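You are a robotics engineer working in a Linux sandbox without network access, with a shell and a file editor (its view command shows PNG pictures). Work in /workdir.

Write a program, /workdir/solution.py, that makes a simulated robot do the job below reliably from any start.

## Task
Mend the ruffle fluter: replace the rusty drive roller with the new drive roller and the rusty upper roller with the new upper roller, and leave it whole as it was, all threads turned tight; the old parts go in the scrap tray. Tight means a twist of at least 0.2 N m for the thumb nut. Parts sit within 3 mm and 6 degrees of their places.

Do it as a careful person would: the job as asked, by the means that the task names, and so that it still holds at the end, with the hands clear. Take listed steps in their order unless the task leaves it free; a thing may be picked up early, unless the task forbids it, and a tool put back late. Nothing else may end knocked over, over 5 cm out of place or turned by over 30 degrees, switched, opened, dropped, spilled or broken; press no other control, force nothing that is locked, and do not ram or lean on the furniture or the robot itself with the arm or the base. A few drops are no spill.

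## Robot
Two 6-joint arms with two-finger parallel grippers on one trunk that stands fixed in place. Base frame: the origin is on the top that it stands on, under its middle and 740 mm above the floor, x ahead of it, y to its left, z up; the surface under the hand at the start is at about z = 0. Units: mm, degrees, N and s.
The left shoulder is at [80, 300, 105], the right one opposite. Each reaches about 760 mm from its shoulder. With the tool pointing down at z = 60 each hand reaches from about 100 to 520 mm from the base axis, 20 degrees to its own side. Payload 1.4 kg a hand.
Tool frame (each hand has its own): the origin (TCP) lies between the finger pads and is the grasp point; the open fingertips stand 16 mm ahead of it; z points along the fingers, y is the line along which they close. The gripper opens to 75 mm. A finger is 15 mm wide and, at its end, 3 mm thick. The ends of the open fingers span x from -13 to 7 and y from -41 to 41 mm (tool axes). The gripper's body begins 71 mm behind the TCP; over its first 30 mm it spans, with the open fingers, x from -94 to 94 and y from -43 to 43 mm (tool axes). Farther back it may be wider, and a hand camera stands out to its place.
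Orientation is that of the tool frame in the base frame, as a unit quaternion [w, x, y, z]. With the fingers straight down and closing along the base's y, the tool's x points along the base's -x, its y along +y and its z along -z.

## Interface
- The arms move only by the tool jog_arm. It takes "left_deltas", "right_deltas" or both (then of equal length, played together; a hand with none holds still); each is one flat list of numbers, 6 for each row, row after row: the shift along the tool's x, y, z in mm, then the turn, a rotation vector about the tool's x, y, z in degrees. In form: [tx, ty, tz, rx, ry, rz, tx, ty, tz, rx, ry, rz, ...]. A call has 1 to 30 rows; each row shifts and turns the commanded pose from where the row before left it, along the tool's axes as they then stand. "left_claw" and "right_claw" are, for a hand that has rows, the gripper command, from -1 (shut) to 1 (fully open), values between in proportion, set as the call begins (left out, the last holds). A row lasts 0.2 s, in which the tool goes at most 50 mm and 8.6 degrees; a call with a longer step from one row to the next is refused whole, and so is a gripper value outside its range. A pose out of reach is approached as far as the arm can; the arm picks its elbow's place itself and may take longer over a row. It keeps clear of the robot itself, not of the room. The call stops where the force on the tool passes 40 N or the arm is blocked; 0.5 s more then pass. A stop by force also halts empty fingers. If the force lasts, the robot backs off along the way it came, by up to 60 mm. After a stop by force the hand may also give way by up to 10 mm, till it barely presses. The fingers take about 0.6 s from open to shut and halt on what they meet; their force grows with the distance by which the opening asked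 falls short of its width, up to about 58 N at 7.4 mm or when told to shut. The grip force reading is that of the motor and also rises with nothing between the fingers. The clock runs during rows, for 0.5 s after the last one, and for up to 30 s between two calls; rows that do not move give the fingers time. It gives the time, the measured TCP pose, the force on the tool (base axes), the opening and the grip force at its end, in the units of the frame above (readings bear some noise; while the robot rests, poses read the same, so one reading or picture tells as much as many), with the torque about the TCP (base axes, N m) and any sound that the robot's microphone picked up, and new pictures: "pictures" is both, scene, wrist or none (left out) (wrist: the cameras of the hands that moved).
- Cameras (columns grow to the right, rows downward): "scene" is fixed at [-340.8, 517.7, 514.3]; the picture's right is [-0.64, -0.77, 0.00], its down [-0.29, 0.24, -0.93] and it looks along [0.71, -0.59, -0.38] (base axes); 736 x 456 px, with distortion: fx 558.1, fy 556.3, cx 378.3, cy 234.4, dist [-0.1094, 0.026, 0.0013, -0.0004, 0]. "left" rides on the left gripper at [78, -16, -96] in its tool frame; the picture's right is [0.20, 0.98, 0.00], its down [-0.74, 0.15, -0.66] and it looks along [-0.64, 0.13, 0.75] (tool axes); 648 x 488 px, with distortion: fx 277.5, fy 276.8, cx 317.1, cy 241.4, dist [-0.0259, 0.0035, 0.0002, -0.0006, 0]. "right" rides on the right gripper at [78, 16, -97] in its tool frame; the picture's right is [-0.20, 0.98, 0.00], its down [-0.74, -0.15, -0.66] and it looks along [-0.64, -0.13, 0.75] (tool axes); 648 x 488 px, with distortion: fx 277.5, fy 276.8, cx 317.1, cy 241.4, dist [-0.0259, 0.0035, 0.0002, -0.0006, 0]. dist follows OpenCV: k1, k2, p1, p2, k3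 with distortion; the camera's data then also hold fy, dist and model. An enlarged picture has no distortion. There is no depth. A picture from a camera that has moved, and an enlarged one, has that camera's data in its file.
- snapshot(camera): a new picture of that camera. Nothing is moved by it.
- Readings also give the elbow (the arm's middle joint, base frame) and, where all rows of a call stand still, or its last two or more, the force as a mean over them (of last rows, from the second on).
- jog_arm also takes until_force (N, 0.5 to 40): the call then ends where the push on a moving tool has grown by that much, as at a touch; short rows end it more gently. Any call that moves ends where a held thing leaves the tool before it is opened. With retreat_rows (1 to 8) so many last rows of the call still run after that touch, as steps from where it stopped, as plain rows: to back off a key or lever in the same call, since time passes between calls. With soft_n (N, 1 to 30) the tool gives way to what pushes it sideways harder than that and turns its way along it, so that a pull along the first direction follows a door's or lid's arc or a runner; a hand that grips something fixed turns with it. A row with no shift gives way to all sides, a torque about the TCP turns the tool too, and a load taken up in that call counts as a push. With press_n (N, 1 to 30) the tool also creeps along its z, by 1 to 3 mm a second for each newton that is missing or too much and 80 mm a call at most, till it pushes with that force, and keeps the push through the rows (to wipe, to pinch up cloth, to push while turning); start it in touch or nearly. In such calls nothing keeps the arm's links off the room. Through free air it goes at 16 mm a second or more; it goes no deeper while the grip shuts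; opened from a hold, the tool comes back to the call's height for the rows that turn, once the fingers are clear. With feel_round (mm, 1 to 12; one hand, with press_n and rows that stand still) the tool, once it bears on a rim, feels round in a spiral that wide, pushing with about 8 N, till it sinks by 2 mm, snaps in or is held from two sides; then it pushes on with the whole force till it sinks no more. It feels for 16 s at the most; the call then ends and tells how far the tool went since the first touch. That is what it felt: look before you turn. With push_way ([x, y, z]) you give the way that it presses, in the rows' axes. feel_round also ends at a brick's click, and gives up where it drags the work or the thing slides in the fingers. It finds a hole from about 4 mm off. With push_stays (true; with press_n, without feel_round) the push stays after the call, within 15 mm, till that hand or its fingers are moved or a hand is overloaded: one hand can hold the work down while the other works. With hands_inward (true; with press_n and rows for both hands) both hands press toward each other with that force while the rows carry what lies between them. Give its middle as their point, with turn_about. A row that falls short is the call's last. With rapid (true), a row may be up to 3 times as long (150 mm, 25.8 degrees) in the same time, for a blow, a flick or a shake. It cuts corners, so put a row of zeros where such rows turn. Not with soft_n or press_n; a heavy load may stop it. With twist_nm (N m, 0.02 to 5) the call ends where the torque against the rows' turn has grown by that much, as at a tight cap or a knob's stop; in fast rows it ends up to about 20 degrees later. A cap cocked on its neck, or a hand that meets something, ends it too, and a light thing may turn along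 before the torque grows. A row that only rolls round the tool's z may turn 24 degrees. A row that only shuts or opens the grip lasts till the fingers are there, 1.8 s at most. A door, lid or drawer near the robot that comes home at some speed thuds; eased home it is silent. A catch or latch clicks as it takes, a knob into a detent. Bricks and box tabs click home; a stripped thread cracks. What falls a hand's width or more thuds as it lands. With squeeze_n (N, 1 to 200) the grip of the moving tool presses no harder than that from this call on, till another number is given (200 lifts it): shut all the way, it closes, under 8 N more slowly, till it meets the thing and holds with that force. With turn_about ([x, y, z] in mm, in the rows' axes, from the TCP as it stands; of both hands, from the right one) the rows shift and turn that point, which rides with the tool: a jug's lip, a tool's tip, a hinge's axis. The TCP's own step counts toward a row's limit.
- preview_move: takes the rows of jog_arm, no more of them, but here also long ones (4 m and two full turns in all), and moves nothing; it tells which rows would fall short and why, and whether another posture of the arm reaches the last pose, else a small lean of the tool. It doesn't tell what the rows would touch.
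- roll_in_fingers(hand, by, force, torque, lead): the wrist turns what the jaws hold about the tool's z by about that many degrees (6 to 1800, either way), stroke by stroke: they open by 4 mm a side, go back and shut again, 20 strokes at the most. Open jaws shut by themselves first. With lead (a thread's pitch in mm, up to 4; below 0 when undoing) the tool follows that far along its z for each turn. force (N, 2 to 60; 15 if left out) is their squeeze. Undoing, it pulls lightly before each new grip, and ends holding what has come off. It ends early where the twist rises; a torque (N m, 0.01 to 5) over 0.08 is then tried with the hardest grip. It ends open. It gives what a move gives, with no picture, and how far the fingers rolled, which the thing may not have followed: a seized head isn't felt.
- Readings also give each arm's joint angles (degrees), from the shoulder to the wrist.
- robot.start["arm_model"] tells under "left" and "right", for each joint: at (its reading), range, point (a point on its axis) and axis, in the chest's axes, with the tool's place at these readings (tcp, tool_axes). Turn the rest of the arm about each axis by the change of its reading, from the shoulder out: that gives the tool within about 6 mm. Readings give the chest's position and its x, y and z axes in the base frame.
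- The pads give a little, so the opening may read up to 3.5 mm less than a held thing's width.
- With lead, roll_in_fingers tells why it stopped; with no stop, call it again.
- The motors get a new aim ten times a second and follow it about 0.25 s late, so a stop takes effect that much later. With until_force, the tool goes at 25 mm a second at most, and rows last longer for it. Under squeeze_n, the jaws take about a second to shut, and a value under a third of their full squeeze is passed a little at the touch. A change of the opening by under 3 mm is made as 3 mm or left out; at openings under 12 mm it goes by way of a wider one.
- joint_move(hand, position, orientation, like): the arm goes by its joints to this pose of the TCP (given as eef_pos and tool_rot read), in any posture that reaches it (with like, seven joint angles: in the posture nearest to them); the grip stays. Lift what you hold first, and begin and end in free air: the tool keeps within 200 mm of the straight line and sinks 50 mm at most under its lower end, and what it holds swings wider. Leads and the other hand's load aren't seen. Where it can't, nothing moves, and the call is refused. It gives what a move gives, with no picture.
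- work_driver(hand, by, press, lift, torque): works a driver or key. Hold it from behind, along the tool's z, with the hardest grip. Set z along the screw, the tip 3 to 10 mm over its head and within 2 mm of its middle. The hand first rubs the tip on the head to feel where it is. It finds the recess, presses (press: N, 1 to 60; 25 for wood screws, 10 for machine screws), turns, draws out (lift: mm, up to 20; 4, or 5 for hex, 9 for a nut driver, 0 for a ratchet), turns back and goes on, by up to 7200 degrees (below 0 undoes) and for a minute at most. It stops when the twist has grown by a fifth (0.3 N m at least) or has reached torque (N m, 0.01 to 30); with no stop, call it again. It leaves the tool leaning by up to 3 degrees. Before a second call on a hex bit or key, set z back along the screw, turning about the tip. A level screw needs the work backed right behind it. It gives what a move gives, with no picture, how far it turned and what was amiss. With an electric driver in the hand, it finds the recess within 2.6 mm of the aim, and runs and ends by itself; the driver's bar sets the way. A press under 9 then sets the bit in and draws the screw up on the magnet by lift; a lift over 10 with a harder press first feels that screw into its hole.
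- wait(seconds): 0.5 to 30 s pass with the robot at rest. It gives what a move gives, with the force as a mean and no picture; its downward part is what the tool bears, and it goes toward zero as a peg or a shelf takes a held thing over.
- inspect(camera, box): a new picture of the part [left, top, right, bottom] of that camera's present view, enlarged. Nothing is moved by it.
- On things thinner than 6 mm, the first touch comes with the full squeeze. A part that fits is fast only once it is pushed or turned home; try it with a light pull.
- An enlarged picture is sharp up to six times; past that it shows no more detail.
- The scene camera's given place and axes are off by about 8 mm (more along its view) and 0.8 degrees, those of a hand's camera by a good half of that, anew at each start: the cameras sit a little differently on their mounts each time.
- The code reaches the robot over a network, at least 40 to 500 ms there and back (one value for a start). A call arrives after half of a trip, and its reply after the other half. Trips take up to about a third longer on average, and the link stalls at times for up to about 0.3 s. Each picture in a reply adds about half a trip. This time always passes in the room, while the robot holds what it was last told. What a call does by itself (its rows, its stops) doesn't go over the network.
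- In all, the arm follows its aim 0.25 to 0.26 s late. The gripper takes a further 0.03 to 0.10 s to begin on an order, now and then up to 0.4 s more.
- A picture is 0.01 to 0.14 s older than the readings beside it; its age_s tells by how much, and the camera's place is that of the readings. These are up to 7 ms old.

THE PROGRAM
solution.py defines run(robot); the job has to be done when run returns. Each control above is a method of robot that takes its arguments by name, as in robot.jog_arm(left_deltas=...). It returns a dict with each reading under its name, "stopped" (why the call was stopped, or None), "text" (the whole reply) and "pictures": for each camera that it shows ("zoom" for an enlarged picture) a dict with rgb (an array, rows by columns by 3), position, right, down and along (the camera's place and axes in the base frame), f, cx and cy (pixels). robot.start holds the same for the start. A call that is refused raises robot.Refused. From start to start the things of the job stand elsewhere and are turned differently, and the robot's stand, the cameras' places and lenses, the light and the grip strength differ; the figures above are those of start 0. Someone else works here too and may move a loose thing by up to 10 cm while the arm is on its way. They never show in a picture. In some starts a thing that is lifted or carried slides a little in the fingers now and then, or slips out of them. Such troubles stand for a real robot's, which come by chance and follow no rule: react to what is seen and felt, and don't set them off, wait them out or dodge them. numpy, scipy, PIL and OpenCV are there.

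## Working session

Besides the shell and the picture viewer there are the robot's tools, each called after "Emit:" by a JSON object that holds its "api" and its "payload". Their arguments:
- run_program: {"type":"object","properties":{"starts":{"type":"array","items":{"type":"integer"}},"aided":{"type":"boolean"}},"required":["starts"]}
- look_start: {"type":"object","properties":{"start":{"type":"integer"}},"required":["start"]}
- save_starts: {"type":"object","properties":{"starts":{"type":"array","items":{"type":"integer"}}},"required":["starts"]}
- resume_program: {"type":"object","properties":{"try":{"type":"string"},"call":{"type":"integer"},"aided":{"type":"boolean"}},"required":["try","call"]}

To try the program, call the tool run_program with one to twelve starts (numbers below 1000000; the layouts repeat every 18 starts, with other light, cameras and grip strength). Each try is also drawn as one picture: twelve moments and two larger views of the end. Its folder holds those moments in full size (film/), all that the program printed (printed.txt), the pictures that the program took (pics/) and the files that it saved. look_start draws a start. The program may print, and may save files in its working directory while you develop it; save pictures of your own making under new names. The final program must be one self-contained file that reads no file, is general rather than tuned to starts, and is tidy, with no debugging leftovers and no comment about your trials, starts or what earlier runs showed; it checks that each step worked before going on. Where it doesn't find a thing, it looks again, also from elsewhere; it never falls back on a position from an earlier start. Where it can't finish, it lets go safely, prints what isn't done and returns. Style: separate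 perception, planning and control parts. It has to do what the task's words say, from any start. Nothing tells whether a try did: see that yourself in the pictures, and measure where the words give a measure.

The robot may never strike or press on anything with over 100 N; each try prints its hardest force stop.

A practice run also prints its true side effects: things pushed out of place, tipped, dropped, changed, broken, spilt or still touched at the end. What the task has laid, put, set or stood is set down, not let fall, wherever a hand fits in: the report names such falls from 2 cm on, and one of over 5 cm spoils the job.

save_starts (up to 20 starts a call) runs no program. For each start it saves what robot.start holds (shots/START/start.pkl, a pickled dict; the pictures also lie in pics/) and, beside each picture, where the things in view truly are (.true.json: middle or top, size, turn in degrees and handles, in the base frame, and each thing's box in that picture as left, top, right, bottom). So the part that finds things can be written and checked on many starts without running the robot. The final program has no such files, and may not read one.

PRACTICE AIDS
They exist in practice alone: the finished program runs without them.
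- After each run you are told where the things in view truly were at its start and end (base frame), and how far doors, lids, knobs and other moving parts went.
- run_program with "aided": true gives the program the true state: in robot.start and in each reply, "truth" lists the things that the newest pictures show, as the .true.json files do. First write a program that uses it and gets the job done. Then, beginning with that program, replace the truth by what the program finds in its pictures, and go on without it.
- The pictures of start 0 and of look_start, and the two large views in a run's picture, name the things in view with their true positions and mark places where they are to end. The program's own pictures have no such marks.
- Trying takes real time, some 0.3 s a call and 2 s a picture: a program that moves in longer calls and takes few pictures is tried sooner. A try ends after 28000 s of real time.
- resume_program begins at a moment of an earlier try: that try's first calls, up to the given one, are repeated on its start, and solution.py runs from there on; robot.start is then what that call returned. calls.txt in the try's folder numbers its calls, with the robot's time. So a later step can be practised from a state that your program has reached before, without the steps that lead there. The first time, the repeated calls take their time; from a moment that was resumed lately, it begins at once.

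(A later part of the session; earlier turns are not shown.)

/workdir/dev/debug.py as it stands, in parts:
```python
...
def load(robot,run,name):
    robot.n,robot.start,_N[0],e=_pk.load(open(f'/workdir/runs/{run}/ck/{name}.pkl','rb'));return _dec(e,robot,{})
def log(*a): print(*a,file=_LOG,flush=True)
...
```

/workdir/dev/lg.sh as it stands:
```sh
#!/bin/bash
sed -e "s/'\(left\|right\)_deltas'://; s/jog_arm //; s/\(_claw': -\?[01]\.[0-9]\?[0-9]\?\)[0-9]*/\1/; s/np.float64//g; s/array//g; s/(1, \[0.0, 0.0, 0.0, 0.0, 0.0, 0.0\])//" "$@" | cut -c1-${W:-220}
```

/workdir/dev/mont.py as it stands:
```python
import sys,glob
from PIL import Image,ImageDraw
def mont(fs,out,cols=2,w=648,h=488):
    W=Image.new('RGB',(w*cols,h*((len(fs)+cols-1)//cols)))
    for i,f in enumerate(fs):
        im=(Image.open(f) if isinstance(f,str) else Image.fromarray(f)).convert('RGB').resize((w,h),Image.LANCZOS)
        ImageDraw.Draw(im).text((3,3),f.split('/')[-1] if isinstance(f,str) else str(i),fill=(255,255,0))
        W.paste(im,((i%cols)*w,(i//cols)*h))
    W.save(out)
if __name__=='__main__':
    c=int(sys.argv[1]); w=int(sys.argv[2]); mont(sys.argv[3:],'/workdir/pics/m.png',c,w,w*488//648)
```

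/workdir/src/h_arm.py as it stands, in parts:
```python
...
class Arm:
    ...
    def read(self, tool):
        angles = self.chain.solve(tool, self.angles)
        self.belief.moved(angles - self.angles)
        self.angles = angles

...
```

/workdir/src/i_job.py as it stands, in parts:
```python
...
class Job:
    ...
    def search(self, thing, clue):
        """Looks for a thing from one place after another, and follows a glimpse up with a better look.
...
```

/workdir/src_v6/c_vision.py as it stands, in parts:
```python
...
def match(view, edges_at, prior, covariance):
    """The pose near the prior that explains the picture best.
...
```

```bash
cd /workdir; f=runs/032_start88/log.txt; grep -n -B3 '!!' $f | grep -v ' #' | W=175 dev/lg.sh; grep -B3 -A2 'passed its limit' runs/032_start99/log.txt | W=175 dev/lg.sh
```

```text
855-  fit153 score 0.79 n698 f278 d[-1.1  0.3  0.1 -0.   0.1  0.1] sd[0.1 0.2 0.3 0.1 0.1 0.1] 2.6s
856-  fit154 score 0.87 n60 f1129 d[ 0.1 -0.4  0.   0.1  0.  -0. ] sd[0.4 0.6 0.8 0.7 0.7 0.5] 0.5s
857-  = spot right thumb nut True [21.0, -74.0, 101.0, 0.1, 0.0, 0.2]  err[0.0, -0.0, 0.0] tilt0 
858:!! check_seat the right thumb nut does not sit in its place call 561
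--
929-  fit167 score 0.77 n688 f278 d[-0.3  0.1 -0.3 -0.1  0.1 -0.1] sd[0.1 0.2 0.3 0.1 0.1 0.1] 1.7s
930-  fit168 score 0.84 n58 f1130 d[-0.3  0.   0.  -0.  -0.1 -0. ] sd[0.5 0.5 0.8 0.7 0.7 0.5] 0.3s
931-  = spot right thumb nut True [21.0, -74.0, 101.4, 1.2, 0.6, -0.2]  err[0.2, -0.4, 0.4] tilt0 
932:!! check_seat the right thumb nut does not sit in its place call 608
--
1036-  fit185 score 0.76 n688 f278 d[ 0.8  0.6  0.5  0.  -0.  -0.1] sd[0.1 0.2 0.3 0.1 0.1 0.1] 1.8s
1037-  fit186 score 0.83 n58 f1110 d[-0.8 -0.2 -0.3  0.  -0.1 -0. ] sd[0.5 0.5 0.8 0.7 0.7 0.5] 0.1s
1038-  = spot right thumb nut True [21.0, -74.0, 101.1, 1.1, 1.3, -0.0]  err[0.4, -0.3, 0.1] tilt0 
1039:!! check_seat the right thumb nut does not sit in its place call 681
  #608 t1018.1 { (1, [-2.5, 0.5, 0.2, -0.0, 0.0, 0.0])} -> p[333.4, -70.6, 138.3] F[-9.8, -10.1, -3.8] M[0.19, -0.27, 0.08] op24.6 g53.9  
  #609 t1019.0 { (1, [-2.5, 0.5, 0.2, -0.0, 0.0, 0.0])} -> p[333.5, -70.4, 138.2] F[-9.7, -9.4, -3.4] M[0.16, -0.23, 0.09] op24.6 g53.8  
  #610 t1019.9 { (1, [-2.5, 0.5, 0.2, -0.0, 0.0, 0.0])} -> p[333.4, -70.3, 138.2] F[-14.4, -14.6, -4.0] M[0.82, -0.74, 0.07] op24.6 g54.2  
  #611 t1021.0 { (1, [-2.4, 0.7, 0.2, -0.0, 0.0, 0.0])} -> p[332.5, -71.9, 139.1] F[8.0, 6.5, 8.3] M[-0.17, 0.26, 0.04] op24.6 g54.6 stopped in row 1 (right hand): the force o
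  #612 t1021.9 { (1, [-15.2, -1.7, 1.8, 0.4, -3.0, -0.1])} -> p[333.1, -71.3, 138.3] F[-16.0, -13.2, -7.3] M[0.61, -0.76, 0.04] op24.6 g54.3  stops so far: 1, the hardest at 4
  #613 t1022.8 { (1, [-4.4, -0.5, 0.3, 0.1, -0.5, -0.0])} -> p[332.9, -71.0, 138.4] F[-18.5, -16.5, -9.2] M[1.44, -1.52, 0.05] op24.6 g54.3  stops so far: 1, the hardest at 40
  #614 t1023.8 { (1, [-4.5, -0.6, 0.4, 0.1, -0.5, -0.0])} -> p[332.5, -72.0, 138.8] F[5.9, 5.0, 8.0] M[-0.28, 0.23, 0.02] op24.6 g54.2 stopped in row 1 (right hand): the force
  #615 t1024.7 { (1, [-13.9, -1.6, 1.7, 0.3, -2.7, -0.1])} -> p[332.6, -72.0, 138.7] F[4.9, 4.1, 5.0] M[-0.1, 0.21, -0.05] op24.6 g54.2  right hand out of reach, approached as
  #616 t1025.5 { (1, [-13.8, -2.0, 1.7, 0.3, -2.7, -0.1])} -> p[332.6, -72.0, 138.7] F[5.2, 3.0, 5.0] M[-0.09, 0.09, 0.03] op24.6 g53.8  right hand out of reach, approached as
```

```bash
cd /workdir; cat > dev/t43.py <<'E'
import pickle,sys,re,numpy as np
from scipy.spatial.transform import Rotation as Ro
def rec(run,n): return pickle.load(open(f'/workdir/runs/{run}/rec/{n:04d}.pkl','rb'))
for run in sys.argv[1:]:
    L=open(f'/workdir/runs/{run}/log.txt').read().split('\n')
    for i,l in enumerate(L):
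        m=re.match(r'>+ tighten (\w+) (\w+)',l)
        if not m: continue
        h=m[1];ns=[]
        for k in L[i+1:]:
            if k.startswith('>'): nxt=k.split()[1];break
            if ' wait ' in k: ns.append(int(k.split()[0][1:]))
        out=[]
        for n in ns:
            o=rec(run,n)[2];w,x,y,z=o[h+'_tool_rot'];R=Ro.from_quat([x,y,z,w]).as_matrix()
            out.append((np.degrees(np.arctan2(-R[0,1],R[1,1])),o[h+'_ft_torque'][2]))
        out=np.array(out);yaw=None
        for n in range(ns[-1],ns[-1]+12):
            try: T=rec(run,n)[2].get('truth')
            except FileNotFoundError: break
            if T and rec(run,n)[0]=='inspect':
                c=[t for t in T if t['name']=='thumb nut' and t['centre'][2]>100];c.sort(key=lambda t:t['centre'][1]);t=c[-1 if m[2]=='left' else 0];yaw=(t['yaw'],t['centre'][2]);break
        print(run[-2:],m[2],yaw,nxt,'turn',' '.join(f'{(out[0,0]-a+180)%360-180:.0f}:{b*100:.0f}' for a,b in out))
E
python3 dev/t43.py 032_start88 032_start89 032_start92 032_start95 032_start97 032_start98 032_start99
```

```text
88 left (102.0, 113.0) let_go turn 0:16 2:19 3:15 5:20 7:19 9:21 11:23 13:24 15:28 17:24 18:25 20:34 22:35 24:39 26:37 28:34
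88 right (-131.0, 118.0) regrip turn 0:4 2:1 4:7 5:6 8:8 9:7 12:8 13:5 15:7 17:7 20:9 22:5 23:5 25:8 27:4 29:6
88 right (-132.0, 118.0) let_go turn 0:21 1:49
88 right (138.0, 118.0) let_go turn 0:16 1:25 3:32 4:31 5:48
88 right (-177.0, 118.0) let_go turn 0:14 1:20 3:34 4:38 6:44
88 right (37.0, 118.0) regrip turn 0:4 2:4 4:8 6:9 8:5 10:8 12:6 14:5 16:5 18:5 20:4 22:3 23:5 26:5 28:7 30:8
88 right None regrip turn 0:15 1:27 3:27 7:11 9:9 11:8 13:11 15:5 17:7 19:9 21:9 23:10 25:6 27:8 29:6 31:6
88 right (10.0, 112.0) let_go turn 0:16 1:21 3:29 5:26 6:29 9:32 10:39 12:33 15:31 17:26 18:33 20:41 22:42
89 left (-121.0, 112.0) let_go turn 0:16 1:23 3:27 5:30 7:32 9:35 11:35 13:36 15:31 17:38 19:33 21:37 23:41 24:41 26:48
89 right (-117.0, 112.0) let_go turn 0:18 1:26 3:25 5:30 7:49
92 left (177.0, 112.0) let_go turn 0:19 2:24 3:28 5:29 7:33 9:36 11:41 12:40 14:47
92 right (-91.0, 112.0) let_go turn 0:15 1:24 3:29 4:29 6:33 8:34 10:39 12:39 14:40 15:47
95 left (-69.0, 112.0) let_go turn 0:12 2:17 3:13 5:14 7:17 9:17 11:23 13:24 15:28 16:29 18:35 20:31 22:32 24:34 26:37 28:44
95 right (-125.0, 112.0) let_go turn 0:16 1:22 3:23 5:22 6:32 9:37 10:35 12:40 14:41 16:43
97 left (-3.0, 112.0) let_go turn 0:14 1:20 3:24 5:26 7:29 8:34 10:36 12:41 14:42
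97 right (-118.0, 112.0) let_go turn 0:16 1:27 3:26 5:30 7:32 9:34 11:30 13:36 14:33 17:27 18:34 20:42
98 left (-46.0, 112.0) let_go turn 0:24 1:28 3:24 5:29 7:33 9:33 10:37 12:41 14:41 16:43
98 right (170.0, 112.0) let_go turn 0:20 2:28 4:30 5:31 7:34 9:33 11:38 12:37 15:39 17:38 19:33 21:39 23:37 25:36 26:43
99 left (-121.0, 112.0) let_go turn 0:21 1:25 3:29 5:31 7:34 8:35 11:33 13:33 15:32 16:30 19:34 20:40 22:40 24:46
99 right (-121.0, 112.0) let_go turn 0:21 1:28 3:22 5:31 7:33 8:39 10:44
```

```bash
cd /workdir; cat > dev/t44.py <<'E'
import pickle,sys,re,glob,numpy as np
def rec(run,n): return pickle.load(open(f'/workdir/runs/{run}/rec/{n:04d}.pkl','rb'))
run='032_start88'
for n in range(436,483):
    name,kw,o=rec(run,n);T=o.get('truth')
    if T is None: print(n,name,None);continue
    c=[t for t in T if t['name']=='thumb nut' and t['centre'][2]>100]
    if name!='wait': print(n,name[:4],[(t['yaw'],t['centre'][2],t['tilt']) for t in c],end=' | ')
print();print(c[0])
print([t for t in T if 'yoke' in t['name']])
E
python3 dev/t44.py
```

```text
436 snap [(-176.0, 113.0, 0)] | 437 insp [(-176.0, 113.0, 0)] | 438 jog_ [(-176.0, 113.0, 0)] | 439 jog_ [(126.0, 113.0, 0)] | 440 jog_ [(126.0, 113.0, 0)] | 441 jog_ [(126.0, 113.0, 0)] | 442 snap [(126.0, 113.0, 0)] | 443 insp [(126.0, 113.0, 0)] | 444 jog_ [(126.0, 113.0, 0)] | 445 jog_ [(126.0, 113.0, 0)] | 446 jog_ [(125.0, 113.0, 0)] | 448 jog_ [(123.0, 113.0, 0)] | 450 jog_ [(122.0, 113.0, 0)] | 452 jog_ [(120.0, 113.0, 0)] | 454 jog_ [(118.0, 113.0, 0)] | 456 jog_ [(117.0, 113.0, 0)] | 458 jog_ [(115.0, 113.0, 0)] | 460 jog_ [(113.0, 113.0, 0)] | 462 jog_ [(111.0, 113.0, 0)] | 464 jog_ [(110.0, 113.0, 0)] | 466 jog_ [(108.0, 113.0, 0)] | 468 jog_ [(106.0, 113.0, 0)] | 470 jog_ [(105.0, 113.0, 0)] | 472 jog_ [(104.0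, 113.0, 0)] | 474 jog_ [(104.0, 113.0, 0)] | 476 jog_ [(103.0, 113.0, 0)] | 478 jog_ [(102.0, 113.0, 0)] | 479 jog_ [(102.0, 113.0, 0)] | 480 jog_ [(102.0, 113.0, 0)] | 481 snap [(102.0, 113.0, 0)] | 482 insp [(102.0, 113.0, 0)] | 
{'name': 'thumb nut', 'centre': [239.0, -26.0, 113.0], 'size': [26.0, 26.0, 34.0], 'yaw': 102.0, 'tilt': 0, 'foot_top_z': [96.0, 130.0]}
[{'name': 'fluter yoke', 'centre': [260.0, -100.0, 104.0], 'size': [170.0, 60.0, 24.0], 'yaw': -91.0, 'tilt': 2, 'foot_top_z': [89.0, 120.0]}]
```

```bash
cd /workdir; cat > dev/t45.py <<'E'
import pickle,sys,re,glob,numpy as np
def rec(run,n): return pickle.load(open(f'{run}/rec/{n:04d}.pkl','rb'))
for run in sorted(sum([glob.glob(f'/workdir/runs/{a}*') for a in sys.argv[1:]],[])):
    L=open(f'{run}/log.txt').read().split('\n');row=[]
    for i,l in enumerate(L):
        m=re.match(r'>+ tighten (\w+) (\w+)',l)
        if not m: continue
        h=m[1];ns=[]
        for k in L[i+1:]:
            if k.startswith('>'): nxt=k.split()[1];break
            if ' wait ' in k: ns.append(int(k.split()[0][1:]))
        if nxt!='let_go': continue
        def st(n):
            T=rec(run,n)[2]['truth'];c=[t for t in T if t['name']=='thumb nut' and t['centre'][2]>100];c.sort(key=lambda t:t['centre'][1])
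            y=[t for t in T if 'yoke' in t['name']]
            return c[-1 if m[2]=='left' else 0],y[0] if y else None
        a,_=st(ns[0]-2);b,y=st(ns[-1])
        row.append(f"{m[2][0]} {a['yaw']:.0f}>{b['yaw']:.0f} z{b['centre'][2]:.0f} n{len(ns)} "+(f"Y{y['tilt']},{y['foot_top_z'][0]:.0f},{y['foot_top_z'][1]:.0f}" if y else ''))
    print(run[-11:].replace('_start','/'),' | '.join(row))
E
python3 dev/t45.py 027 031 032
```

```text
027/26 l -57>-73 z112 n16 Y0,89,113 | r -172>173 z112 n14 Y0,89,113
027/27 
027/28 l -127>-139 z112 n15 Y0,89,113 | r -35>-50 z112 n15 Y0,89,113
027/34 l -86>-100 z112 n11 Y0,89,113 | r -81>-93 z112 n11 Y0,89,113
027/36 l -77>-91 z112 n9 Y0,89,113 | r -109>-121 z112 n8 Y0,89,113
027/37 l -164>-178 z112 n10 Y0,89,113 | r -107>-122 z112 n16 Y0,89,113
027/38 l -110>-120 z112 n8 Y0,89,113 | r -113>-124 z112 n8 Y0,89,113
027/39 l -45>-57 z112 n10 Y0,89,113 | r -120>-131 z112 n11 Y0,89,113
027/40 l -112>-126 z112 n16 Y0,89,113 | r -107>-122 z112 n11 Y0,89,113
027/41 l -56>-72 z112 n10 Y0,89,113 | r -113>-124 z112 n8 Y0,89,113
027/42 l -110>-123 z112 n14 Y0,89,113 | r -110>-123 z112 n11 Y0,89,113
027/43 l -93>-107 z112 n16 Y0,89,113 | r -110>-123 z112 n14 Y0,89,113
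031/76 
031/77 l 176>159 z112 n11 Y0,89,113 | r 160>146 z112 n15 Y0,89,113
031/78 l -110>-121 z112 n8 Y0,89,113 | r -13>-24 z112 n11 Y0,89,113
031/79 l -172>176 z112 n9 Y0,89,113 | r 66>51 z112 n9 Y0,89,113
031/80 l -55>-72 z112 n16 Y0,89,113 | r 151>138 z112 n13 Y0,89,113
031/81 l -106>-118 z112 n12 Y0,89,113 | r -113>-120 z112 n6 Y0,89,113
031/82 l -127>-137 z112 n13 Y0,89,113 | r -53>-65 z112 n11 Y0,89,113
031/83 l -30>-41 z112 n7 Y0,89,113 | r -107>-119 z112 n13 Y0,89,113
031/84 l -125>-137 z112 n13 Y0,89,113 | r -101>-113 z112 n9 Y0,89,113
031/85 l -109>-119 z112 n8 Y0,89,113 | r -81>-94 z112 n12 Y0,89,113
031/86 l -167>178 z112 n10 Y0,89,113 | r -147>-156 z112 n7 Y0,89,113
031/87 l -108>-119 z112 n13 Y0,89,113 | r 176>160 z112 n14 Y0,89,113
032/88 l 126>102 z113 n16 Y2,89,120 | r -131>-132 z118 n2 Y2,89,120 | r 142>138 z118 n5 Y2,89,120 | r -175>-177 z118 n5 Y2,89,120 | r 21>10 z112 n13 Y0,89,113
032/89 l -108>-121 z112 n15 Y0,89,113 | r -111>-117 z112 n5 Y0,89,113
032/90 l -149>-165 z112 n10 Y0,89,113 | r -107>-121 z112 n10 Y0,89,113
032/91 l -167>179 z112 n11 Y0,89,113 | r 152>138 z112 n12 Y0,89,113
032/92 l -169>177 z112 n9 Y0,89,113 | r -78>-91 z112 n10 Y0,89,113
032/93 
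032/94 l -112>-125 z112 n15 Y0,89,113 | r 176>163 z112 n13 Y0,89,113
032/95 l -49>-69 z112 n16 Y0,89,113 | r -111>-125 z112 n10 Y0,89,113
032/96 l -111>-120 z112 n7 Y0,89,113 | r -111>-123 z112 n9 Y0,89,113
032/97 l 9>-2 z112 n9 Y0,89,113 | r -107>-118 z112 n12 Y0,89,113
032/98 l -33>-46 z112 n10 Y0,89,113 | r -175>170 z112 n15 Y0,89,113
032/99 l -107>-121 z112 n14 Y0,89,113 | r -111>-121 z112 n7 Y0,89,113
```

```bash
cd /workdir; f=runs/032_start88/log.txt; L=$(grep -n 'CHECKPOINT 9' $f | cut -d: -f1); L2=$(grep -n 'CHECKPOINT 10' $f | cut -d: -f1); sed -n "$L,${L2}p" $f | grep -v 'claw' | tail -22 | W=165 dev/lg.sh; cat > dev/t46.py <<'E'
import sys,re,glob
for run in sorted(sum([glob.glob(f'/workdir/runs/{a}*') for a in sys.argv[1:]],[])):
    L=open(f'{run}/log.txt').read().split('\n')
    for i,l in enumerate(L):
        if re.match(r'>+ check_seat \w+ yoke',l):
            k=next((k for k in L[i:i+8] if '= spot yoke' in k),'')
            g=next((k for k in L[i::-1] if '= gauge yoke' in k),'')
            m=re.search(r'\[(.*?)\]',k);print(run[-2:],m and m[1].replace(' ',''),end=' | ')
E
python3 dev/t46.py 027 031 032
```

```text
  #354 t616.9 { (1, [-1.5, -0.2, -0.1, -0.2, -0.2, 0.1])} -> p[259.8, -102.8, 133.3] F[-1.5, -0.7, -1.5] M[-0.02, 0.0, 0.02] op15.5 g54.4  
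  #355 t617.7 { (1, [-1.4, -0.2, -0.1, -0.2, -0.2, 0.1])} -> p[259.1, -102.1, 133.1] F[-2.2, -2.8, -2.0] M[-0.07, -0.04, 0.03] op15.5 g53.8  
>>>> lower_in right yoke [0.0, 0.0, 89.0, 0.0, 0.0, 0.0]
>>>>> lower right yoke [0.0, 0.0, 89.0, 0.0, 0.0, 0.0]
  #356 t618.9 { (3, [4.3, 0.1, 13.3, 0.1, 0.7, 0.4])} -> p[260.1, -102.2, 123.9] F[-0.2, 1.2, 0.8] M[-0.08, 0.06, -0.01] op15.5 g53.8  
  #357 t620.1 { (3, [1.1, -0.1, 9.1, 0.0, -0.0, 0.1])} -> p[260.5, -102.3, 115.3] F[2.6, 4.2, 5.4] M[-0.33, 0.01, 0.06] op15.5 g54.1  
  #358 t621.3 { (3, [1.6, -0.8, 8.4, 0.2, 0.2, 0.1])} -> p[260.6, -102.0, 113.7] F[1.6, 4.0, 8.8] M[-0.42, -0.02, 0.02] op15.5 g54.4  
>>>> feel_for right yoke [0.0, 0.0, 89.0, 0.0, 0.0, 0.0]
  #359 t622.2 { (1, [0.2, 0.0, 3.0, 0.0, 0.0, 0.0])} -> p[260.6, -101.9, 113.3] F[1.8, 4.5, 13.0] M[-0.41, -0.04, 0.03] op15.5 g54.4  
  #360 t623.0 { (1, [-0.9, 1.9, 0.1, -0.0, -0.0, 0.0])} -> p[260.0, -101.7, 112.1] F[2.2, 2.2, 10.7] M[-0.25, 0.07, 0.1] op15.5 g53.7  
>>>> lower_in right yoke [0.0, 0.0, 89.0, 0.0, 0.0, 0.0]
>>>>> lower right yoke [0.0, 0.0, 89.0, 0.0, 0.0, 0.0]
  #361 t624.2 { (3, [0.8, -2.1, 0.4, -0.7, -0.6, -0.4])} -> p[260.3, -101.9, 111.9] F[0.6, 4.5, 11.1] M[-0.41, -0.09, 0.01] op15.5 g54.1  
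  = seat yoke None [0.3, 0.2, 90.4, 0.6, -0.9, -0.2]  err[0.1, 0.1, -1.6] tilt2 grip [-0.4, -0.6, 24.0, 125.1, -124.9, -5.5]
>>> let_go right yoke [0.0, 0.0, 89.0, 0.0, 0.0, 0.0]
  #362 t625.0 { (1, [-0.9, 0.2, -15.0, 1.6, -0.7, 0.4])} -> p[260.4, -102.3, 112.7] F[-0.5, 0.7, -1.1] M[-0.18, -0.05, -0.02] op15.5 g53.4  
  #364 t627.4 { (4, [-4.3, -0.6, -44.6, -0.5, 0.6, 0.0])} -> p[259.8, -103.7, 160.1] F[-3.7, -2.8, -3.5] M[0.08, -0.1, 0.0] op34.6 g0.1  
>>> check_seat right yoke
  fit122 score 0.84 n541 f278 d[-0.1 -0.8 -0.1 -0.1  0.3  0.2] sd[0.1 0.3 0.3 0.1 0.1 0.1] 2.3s
  fit123 score 0.91 n198 f428 d[ 0.5  0.2 -0.   0.2  0.  -0.2] sd[0.1 0.2 0.7 0.4 0.4 0.1] 0.1s
  = spot yoke True [0.5, 0.1, 89.0, 0.2, 0.0, -0.2]  err[0.5, 0.1, -3.0] tilt2 
CHECKPOINT 10 call 366
26 0.6,0.3,88.7,0.3,-0.6,-0.0 | 28 0.9,-0.2,88.2,-0.5,-0.7,0.0 | 34 0.4,0.2,88.6,0.6,-0.5,0.3 | 36 0.6,0.2,88.6,0.5,-0.5,-0.0 | 37 0.3,-0.0,89.3,0.1,-0.4,-0.1 | 38 0.4,0.1,88.7,0.5,-0.5,0.1 | 39 0.3,-0.1,89.4,-0.0,-0.4,0.1 | 40 0.0,-0.0,88.4,-0.1,-0.9,-0.2 | 41 0.5,-0.0,89.2,0.2,-0.5,0.0 | 42 0.5,-0.2,88.1,-0.4,-0.8,-0.0 | 43 0.1,-0.2,89.7,0.1,0.1,-0.2 | 76 0.9,-0.2,88.6,-0.0,-0.7,0.0 | 78 0.0,-0.3,88.0,-0.6,-0.9,-0.1 | 79 0.5,0.3,88.4,0.7,-0.5,0.0 | 80 0.2,-0.2,89.4,0.1,-0.3,-0.2 | 81 0.2,0.1,89.2,-0.2,-0.4,0.0 | 82 0.9,-0.3,88.2,-0.3,-0.7,0.1 | 83 0.6,0.3,88.4,0.8,-0.4,-0.1 | 84 1.0,-0.2,87.9,-0.3,-0.2,0.2 | 85 0.8,-0.4,88.0,-0.6,-0.9,0.1 | 86 0.4,0.2,88.7,0.6,-0.5,-0.1 | 87 0.5,-0.2,88.5,-0.3,-0.4,-0.2 | 88 0.5,0.1,89.0,0.2,0.0,-0.2 | 89 0.9,-0.4,88.1,-0.5,-1.1,0.0 | 90 -0.1,-0.0,89.1,0.3,-0.4,0.1 | 91 0.5,0.3,88.4,0.6,-0.3,-0.1 | 92 0.5,0.1,88.6,0.7,-0.3,-0.2 | 94 0.6,-0.1,88.8,-0.0,-0.7,0.2 | 95 0.7,0.3,88.9,0.5,-0.4,-0.0 | 96 -0.4,-0.2,89.7,0.1,-0.3,0.2 | 97 0.8,0.3,88.5,0.6,-0.5,0.1 | 98 0.9,-0.2,88.2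,-0.4,-0.7,-0.0 | 99 0.3,-0.4,88.4,-0.8,-0.2,-0.1 | 
```

```bash
cd /workdir; python3 dev/mont.py 2 700 runs/032_start88/fits/12[23].jpg; cat > dev/t47.py <<'E'
import pickle
for n in range(350,372):
    name,kw,o=pickle.load(open(f'/workdir/runs/032_start88/rec/{n:04d}.pkl','rb'))
    for t in o.get('truth',[]):
        if 'yoke' in t['name']: print(n,name[:4],t['centre'],t['yaw'],t['tilt'],t['foot_top_z'],end=' | ')
E
python3 dev/t47.py
```

```text
350 jog_ [260.0, -100.0, 127.0] -91.0 1 [115.0, 140.0] | 351 jog_ [261.0, -101.0, 127.0] -91.0 0 [115.0, 139.0] | 352 jog_ [260.0, -102.0, 125.0] -91.0 1 [112.0, 138.0] | 353 jog_ [260.0, -102.0, 125.0] -90.0 1 [112.0, 137.0] | 354 jog_ [260.0, -102.0, 125.0] -90.0 1 [112.0, 137.0] | 355 jog_ [259.0, -101.0, 124.0] -90.0 1 [112.0, 137.0] | 356 jog_ [260.0, -101.0, 115.0] -90.0 1 [102.0, 128.0] | 357 jog_ [260.0, -101.0, 107.0] -90.0 1 [94.0, 120.0] | 358 jog_ [260.0, -101.0, 105.0] -91.0 1 [91.0, 119.0] | 359 jog_ [260.0, -101.0, 105.0] -91.0 1 [91.0, 119.0] | 360 jog_ [260.0, -100.0, 104.0] -91.0 2 [89.0, 120.0] | 361 jog_ [260.0, -100.0, 104.0] -91.0 2 [89.0, 120.0] | 362 jog_ [260.0, -100.0, 104.0] -91.0 2 [89.0, 120.0] | 363 jog_ [260.0, -100.0, 104.0] -91.0 2 [89.0, 120.0] | 364 jog_ [260.0, -100.0, 104.0] -91.0 2 [89.0, 120.0] | 365 snap [260.0, -100.0, 104.0] -91.0 2 [89.0, 120.0] | 366 insp [260.0, -100.0, 104.0] -91.0 2 [89.0, 120.0] | 367 jog_ [260.0, -100.0, 104.0] -91.0 2 [89.0, 120.0] | 368 jog_ [260.0, -100.0, 104.0] -91.0 2 [89.0, 120.0] | 369 jog_ [260.0, -100.0, 104.0] -91.0 2 [89.0, 120.0] | 370 insp [260.0, -100.0, 104.0] -91.0 2 [89.0, 120.0] | 371 jog_ [260.0, -100.0, 104.0] -91.0 2 [89.0, 120.0] | 
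```

View /workdir/pics/m.png

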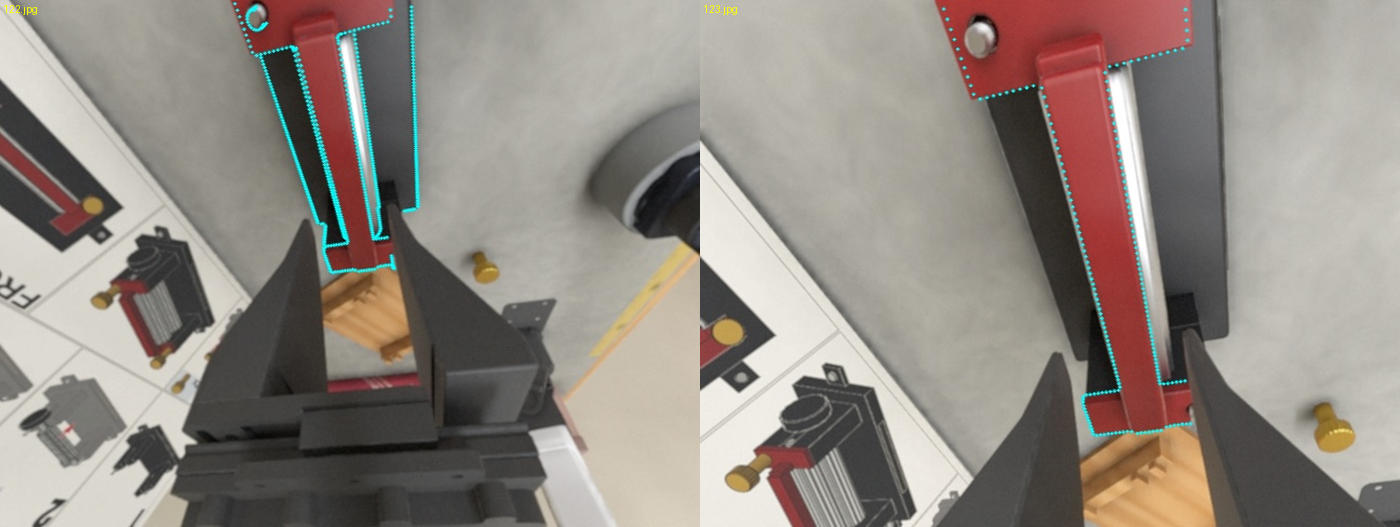

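```bash
cd /workdir; f=runs/032_start99/log.txt; L=$(grep -n 'passed its limit' $f | head -1 | cut -d: -f1); sed -n "$((L-24)),$((L-3))p" $f | grep -v 'claw' | W=150 dev/lg.sh; sed -n "$((L+4)),$((L+70))p" $f | grep -v '^  #\|  fit' | W=150 dev/lg.sh | head -12;  f=runs/032_start94/log.txt; L=$(grep -n '!!' $f | head -1 | cut -d: -f1); sed -n "$((L-13)),$((L))p" $f | grep -v 'claw\|  fit' | W=150 dev/lg.sh
```

```text
  fit170 score 0.64 n698 f278 d[-0.2  0.4 -0.2  0.1 -0.2  0.1] sd[0.1 0.1 0.2 0.1 0.1 0. ] 2.3s
  fit171 score 0.93 n41 f722 d[-0.2 -0.1 -0.  -0.3  0.3  0. ] sd[0.7 0.6 0.9 1.  1.  0.6] 0.1s
  = gauge right thumb nut True [23.4, -72.5, 99.9, 1.0, -1.2, -0.3]  err[2.0, 1.2, -1.1] tilt0 grip [2.4, -0.5, 41.3, 66.9, -161.5, -3.6]
>>>> feel_for right right thumb nut [21.0, -74.0, 101.0, -0.0, -0.0, 0.0]
  #591 t1003.0 { (1, [0.3, -0.0, 3.0, 0.0, -0.0, -0.0])} -> p[331.3, -72.2, 138.9] F[-0.8, -0.8, 5.4] M[0.06, 0.05, -0.03] op24.6 g54.2  
  #592 t1003.9 { (1, [-2.2, -1.2, 0.2, 0.0, -0.0, -0.0])} -> p[331.8, -72.7, 138.9] F[0.4, -1.2, 4.3] M[-0.05, 0.09, -0.01] op24.6 g54.4  
  #593 t1004.8 { (1, [-2.4, -0.6, 0.2, 0.0, -0.0, -0.0])} -> p[332.2, -72.8, 138.6] F[-4.4, -4.0, 1.5] M[0.17, -0.14, 0.03] op24.6 g54.0  
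  #594 t1005.7 { (1, [-2.4, 0.0, 0.2, -0.0, 0.0, 0.0])} -> p[331.9, -72.3, 138.7] F[-4.4, -4.5, -0.3] M[0.22, -0.23, 0.04] op24.6 g54.3  
  #595 t1006.5 { (1, [-2.4, -0.8, 0.2, 0.0, -0.0, -0.0])} -> p[332.2, -72.4, 138.6] F[-5.7, -4.3, 0.8] M[0.19, -0.25, 0.01] op24.6 g53.7  
  #596 t1007.4 { (1, [-2.2, -1.2, 0.2, 0.0, -0.0, -0.0])} -> p[332.7, -72.8, 138.6] F[-6.1, -4.2, 0.3] M[0.13, -0.22, 0.05] op24.6 g53.8  
  #597 t1008.3 { (1, [-2.4, -0.9, 0.2, 0.0, -0.0, -0.0])} -> p[333.0, -72.8, 138.6] F[-6.6, -4.7, 0.2] M[0.18, -0.21, -0.01] op24.6 g54.1  
  #598 t1009.2 { (1, [-2.3, -0.9, 0.2, 0.0, -0.0, -0.0])} -> p[333.4, -73.1, 138.6] F[-6.8, -5.4, -0.6] M[0.13, -0.31, -0.04] op24.6 g53.2  
  #599 t1010.1 { (1, [-2.4, -0.6, 0.2, 0.0, -0.0, -0.0])} -> p[333.8, -72.9, 138.5] F[-7.6, -5.3, 0.2] M[0.07, -0.31, 0.01] op24.6 g54.1  
  #600 t1011.0 { (1, [-2.5, 0.4, 0.2, -0.0, 0.0, 0.0])} -> p[334.0, -72.8, 138.4] F[-11.5, -7.2, -1.9] M[0.14, -0.32, -0.01] op24.6 g53.9  
  #601 t1011.9 { (1, [-2.5, 0.3, 0.2, -0.0, 0.0, 0.0])} -> p[334.0, -72.6, 138.4] F[-7.2, -6.3, -1.1] M[0.09, -0.38, 0.02] op24.6 g54.1  
  #602 t1012.8 { (1, [-2.5, 0.3, 0.2, -0.0, 0.0, 0.0])} -> p[333.6, -72.5, 138.3] F[-8.4, -5.1, -0.9] M[0.09, -0.31, 0.0] op24.6 g53.8  
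  #603 t1013.6 { (1, [-2.5, 0.1, 0.2, -0.0, 0.0, 0.0])} -> p[333.9, -72.5, 138.2] F[-8.5, -6.5, -0.4] M[0.12, -0.4, 0.01] op24.6 g53.5  
  #604 t1014.5 { (1, [-2.4, 0.8, 0.2, -0.0, 0.0, 0.0])} -> p[333.7, -72.1, 138.3] F[-9.4, -7.0, -2.0] M[0.07, -0.35, 0.04] op24.6 g54.4  
  #605 t1015.5 { (1, [-2.4, 0.7, 0.2, -0.0, 0.0, 0.0])} -> p[333.4, -71.4, 138.3] F[-10.4, -9.3, -3.2] M[0.09, -0.3, 0.05] op24.6 g53.9  
  #606 t1016.3 { (1, [-2.4, 0.6, 0.2, -0.0, 0.0, 0.0])} -> p[333.3, -71.0, 138.3] F[-9.6, -7.0, -2.5] M[0.07, -0.33, 0.05] op24.6 g54.0  
  #607 t1017.2 { (1, [-2.5, 0.5, 0.2, -0.0, 0.0, 0.0])} -> p[333.3, -70.9, 138.3] F[-8.9, -9.0, -1.9] M[0.1, -0.31, 0.05] op24.6 g53.9  
  #608 t1018.1 { (1, [-2.5, 0.5, 0.2, -0.0, 0.0, 0.0])} -> p[333.4, -70.6, 138.3] F[-9.8, -10.1, -3.8] M[0.19, -0.27, 0.08] op24.6 g53.9  
  RESID 1.7 n2 [-0.1 -1.7  0.5 -1.2 -0.3 -0.1]
  = gauge right thumb nut True [21.0, -74.2, 101.5, -0.2, 0.1, 0.2]  err[-0.0, -0.1, 0.5] tilt0 grip [3.3, 0.3, 39.2, 67.5, -163.8, -2.2]
>>>> lower_in right right thumb nut [21.0, -74.0, 101.0, -0.0, -0.0, 0.0]
>>>>> lower right right thumb nut [21.0, -74.0, 101.0, -0.0, -0.0, 0.0]
  = gauge right thumb nut True [21.7, -73.7, 101.2, 0.4, -0.9, -0.1]  err[0.4, 0.2, 0.2] tilt0 grip [3.4, 0.1, 39.6, 67.3, -163.4, -2.6]
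  = seat right thumb nut None [21.8, -73.7, 101.0, 0.4, -0.9, -0.1]  err[0.5, 0.2, -0.0] tilt0 grip [3.3, 0.1, 39.8, 67.3, -163.4, -2.6]
>>> screw_down right right thumb nut [-0.5, -0.5, 40.5, -66.7, 161.1, 3.5]
>>>> regrip right right thumb nut [20.5, -74.5, 135.5, -66.7, 161.2, 3.5] -90.4 90 False
>>>> regrip right right thumb nut [20.5, -74.5, 135.5, -66.7, 161.2, 3.5] -89.5 90 False
>>>> regrip right right thumb nut [20.5, -74.5, 135.5, -66.7, 161.2, 3.5] -89.5 90 True
  = spot right thumb nut True [21.0, -74.0, 100.2, 0.0, -0.0, -0.1]  err[-0.0, -0.0, 0.2] tilt0 
>>>> regrip right right thumb nut [20.5, -74.5, 135.5, -66.7, 161.2, 3.5] -89.9 90 False
  = transfer (left,[-0.0, -1.0, 5.9, -122.0, 122.0, 10.7],48,[0.0, 0.0, 80.0, 0.0, -0.0, 180.0],True)
  #324 t580.9 { (30, [-39.2, 211.1, -43.3, -20.5, -2.5, -148.7])} -> p[424.4, 291.3, 181.5] F[-3.1, -0.6, -2.6] M[-0.08, -0.04, -0.03] op48.5 g0.0  
  #325 t583.4 { (9, [-25.9, 13.7, 103.0, -7.2, -1.0, -20.3])} -> p[434.9, 334.9, 87.4] F[-5.6, 0.1, -0.8] M[0.04, 0.0, -0.05] op48.5 g0.0  
  = spot new upper roller True [121.0, 293.2, 34.9, 0.1, -0.0, -8.9]  err[-2.0, 2.2, -0.1] tilt90 
  #327 t586.4 { (4, [0.9, 3.3, 46.5, -0.3, -0.6, 0.2])} -> p[434.9, 338.6, 41.4] F[0.8, -0.5, 2.4] M[-0.05, 0.07, 0.02] op48.5 g0.1  
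  = spot new upper roller True [120.8, 293.6, 34.9, 0.1, -0.0, -8.7]  err[-2.2, 2.6, -0.1] tilt90 
  #329 t588.1 { (1, [-1.3, 1.9, 1.4, -0.4, -0.6, -0.2])} -> p[431.5, 340.2, 36.9] F[1.0, -0.6, 2.3] M[-0.05, 0.08, 0.05] op48.5 g0.1  
  #330 t589.0 { (1, [-1.2, -1.6, -2.5, 0.2, -0.1, -0.3])} -> p[431.4, 340.1, 36.9] F[-2.9, -0.9, 0.0] M[-0.08, -0.03, 0.02] op48.5 g0.2  
  #331 t589.8 { (1, [-1.2, -1.6, -2.5, 0.2, -0.1, -0.3])} -> p[432.0, 341.5, 37.2] F[-6.2, -1.1, -2.7] M[-0.07, -0.09, -0.01] op48.5 g0.0  
  #332 t590.7 { (1, [0.0, -1.1, -2.3, 0.3, 0.2, 0.0])} -> p[436.3, 341.7, 41.5] F[-5.0, -0.2, -2.4] M[-0.04, -0.12, -0.04] op48.5 g0.0  
!! reach_for the left hand does not get to the new upper roller call 332
```

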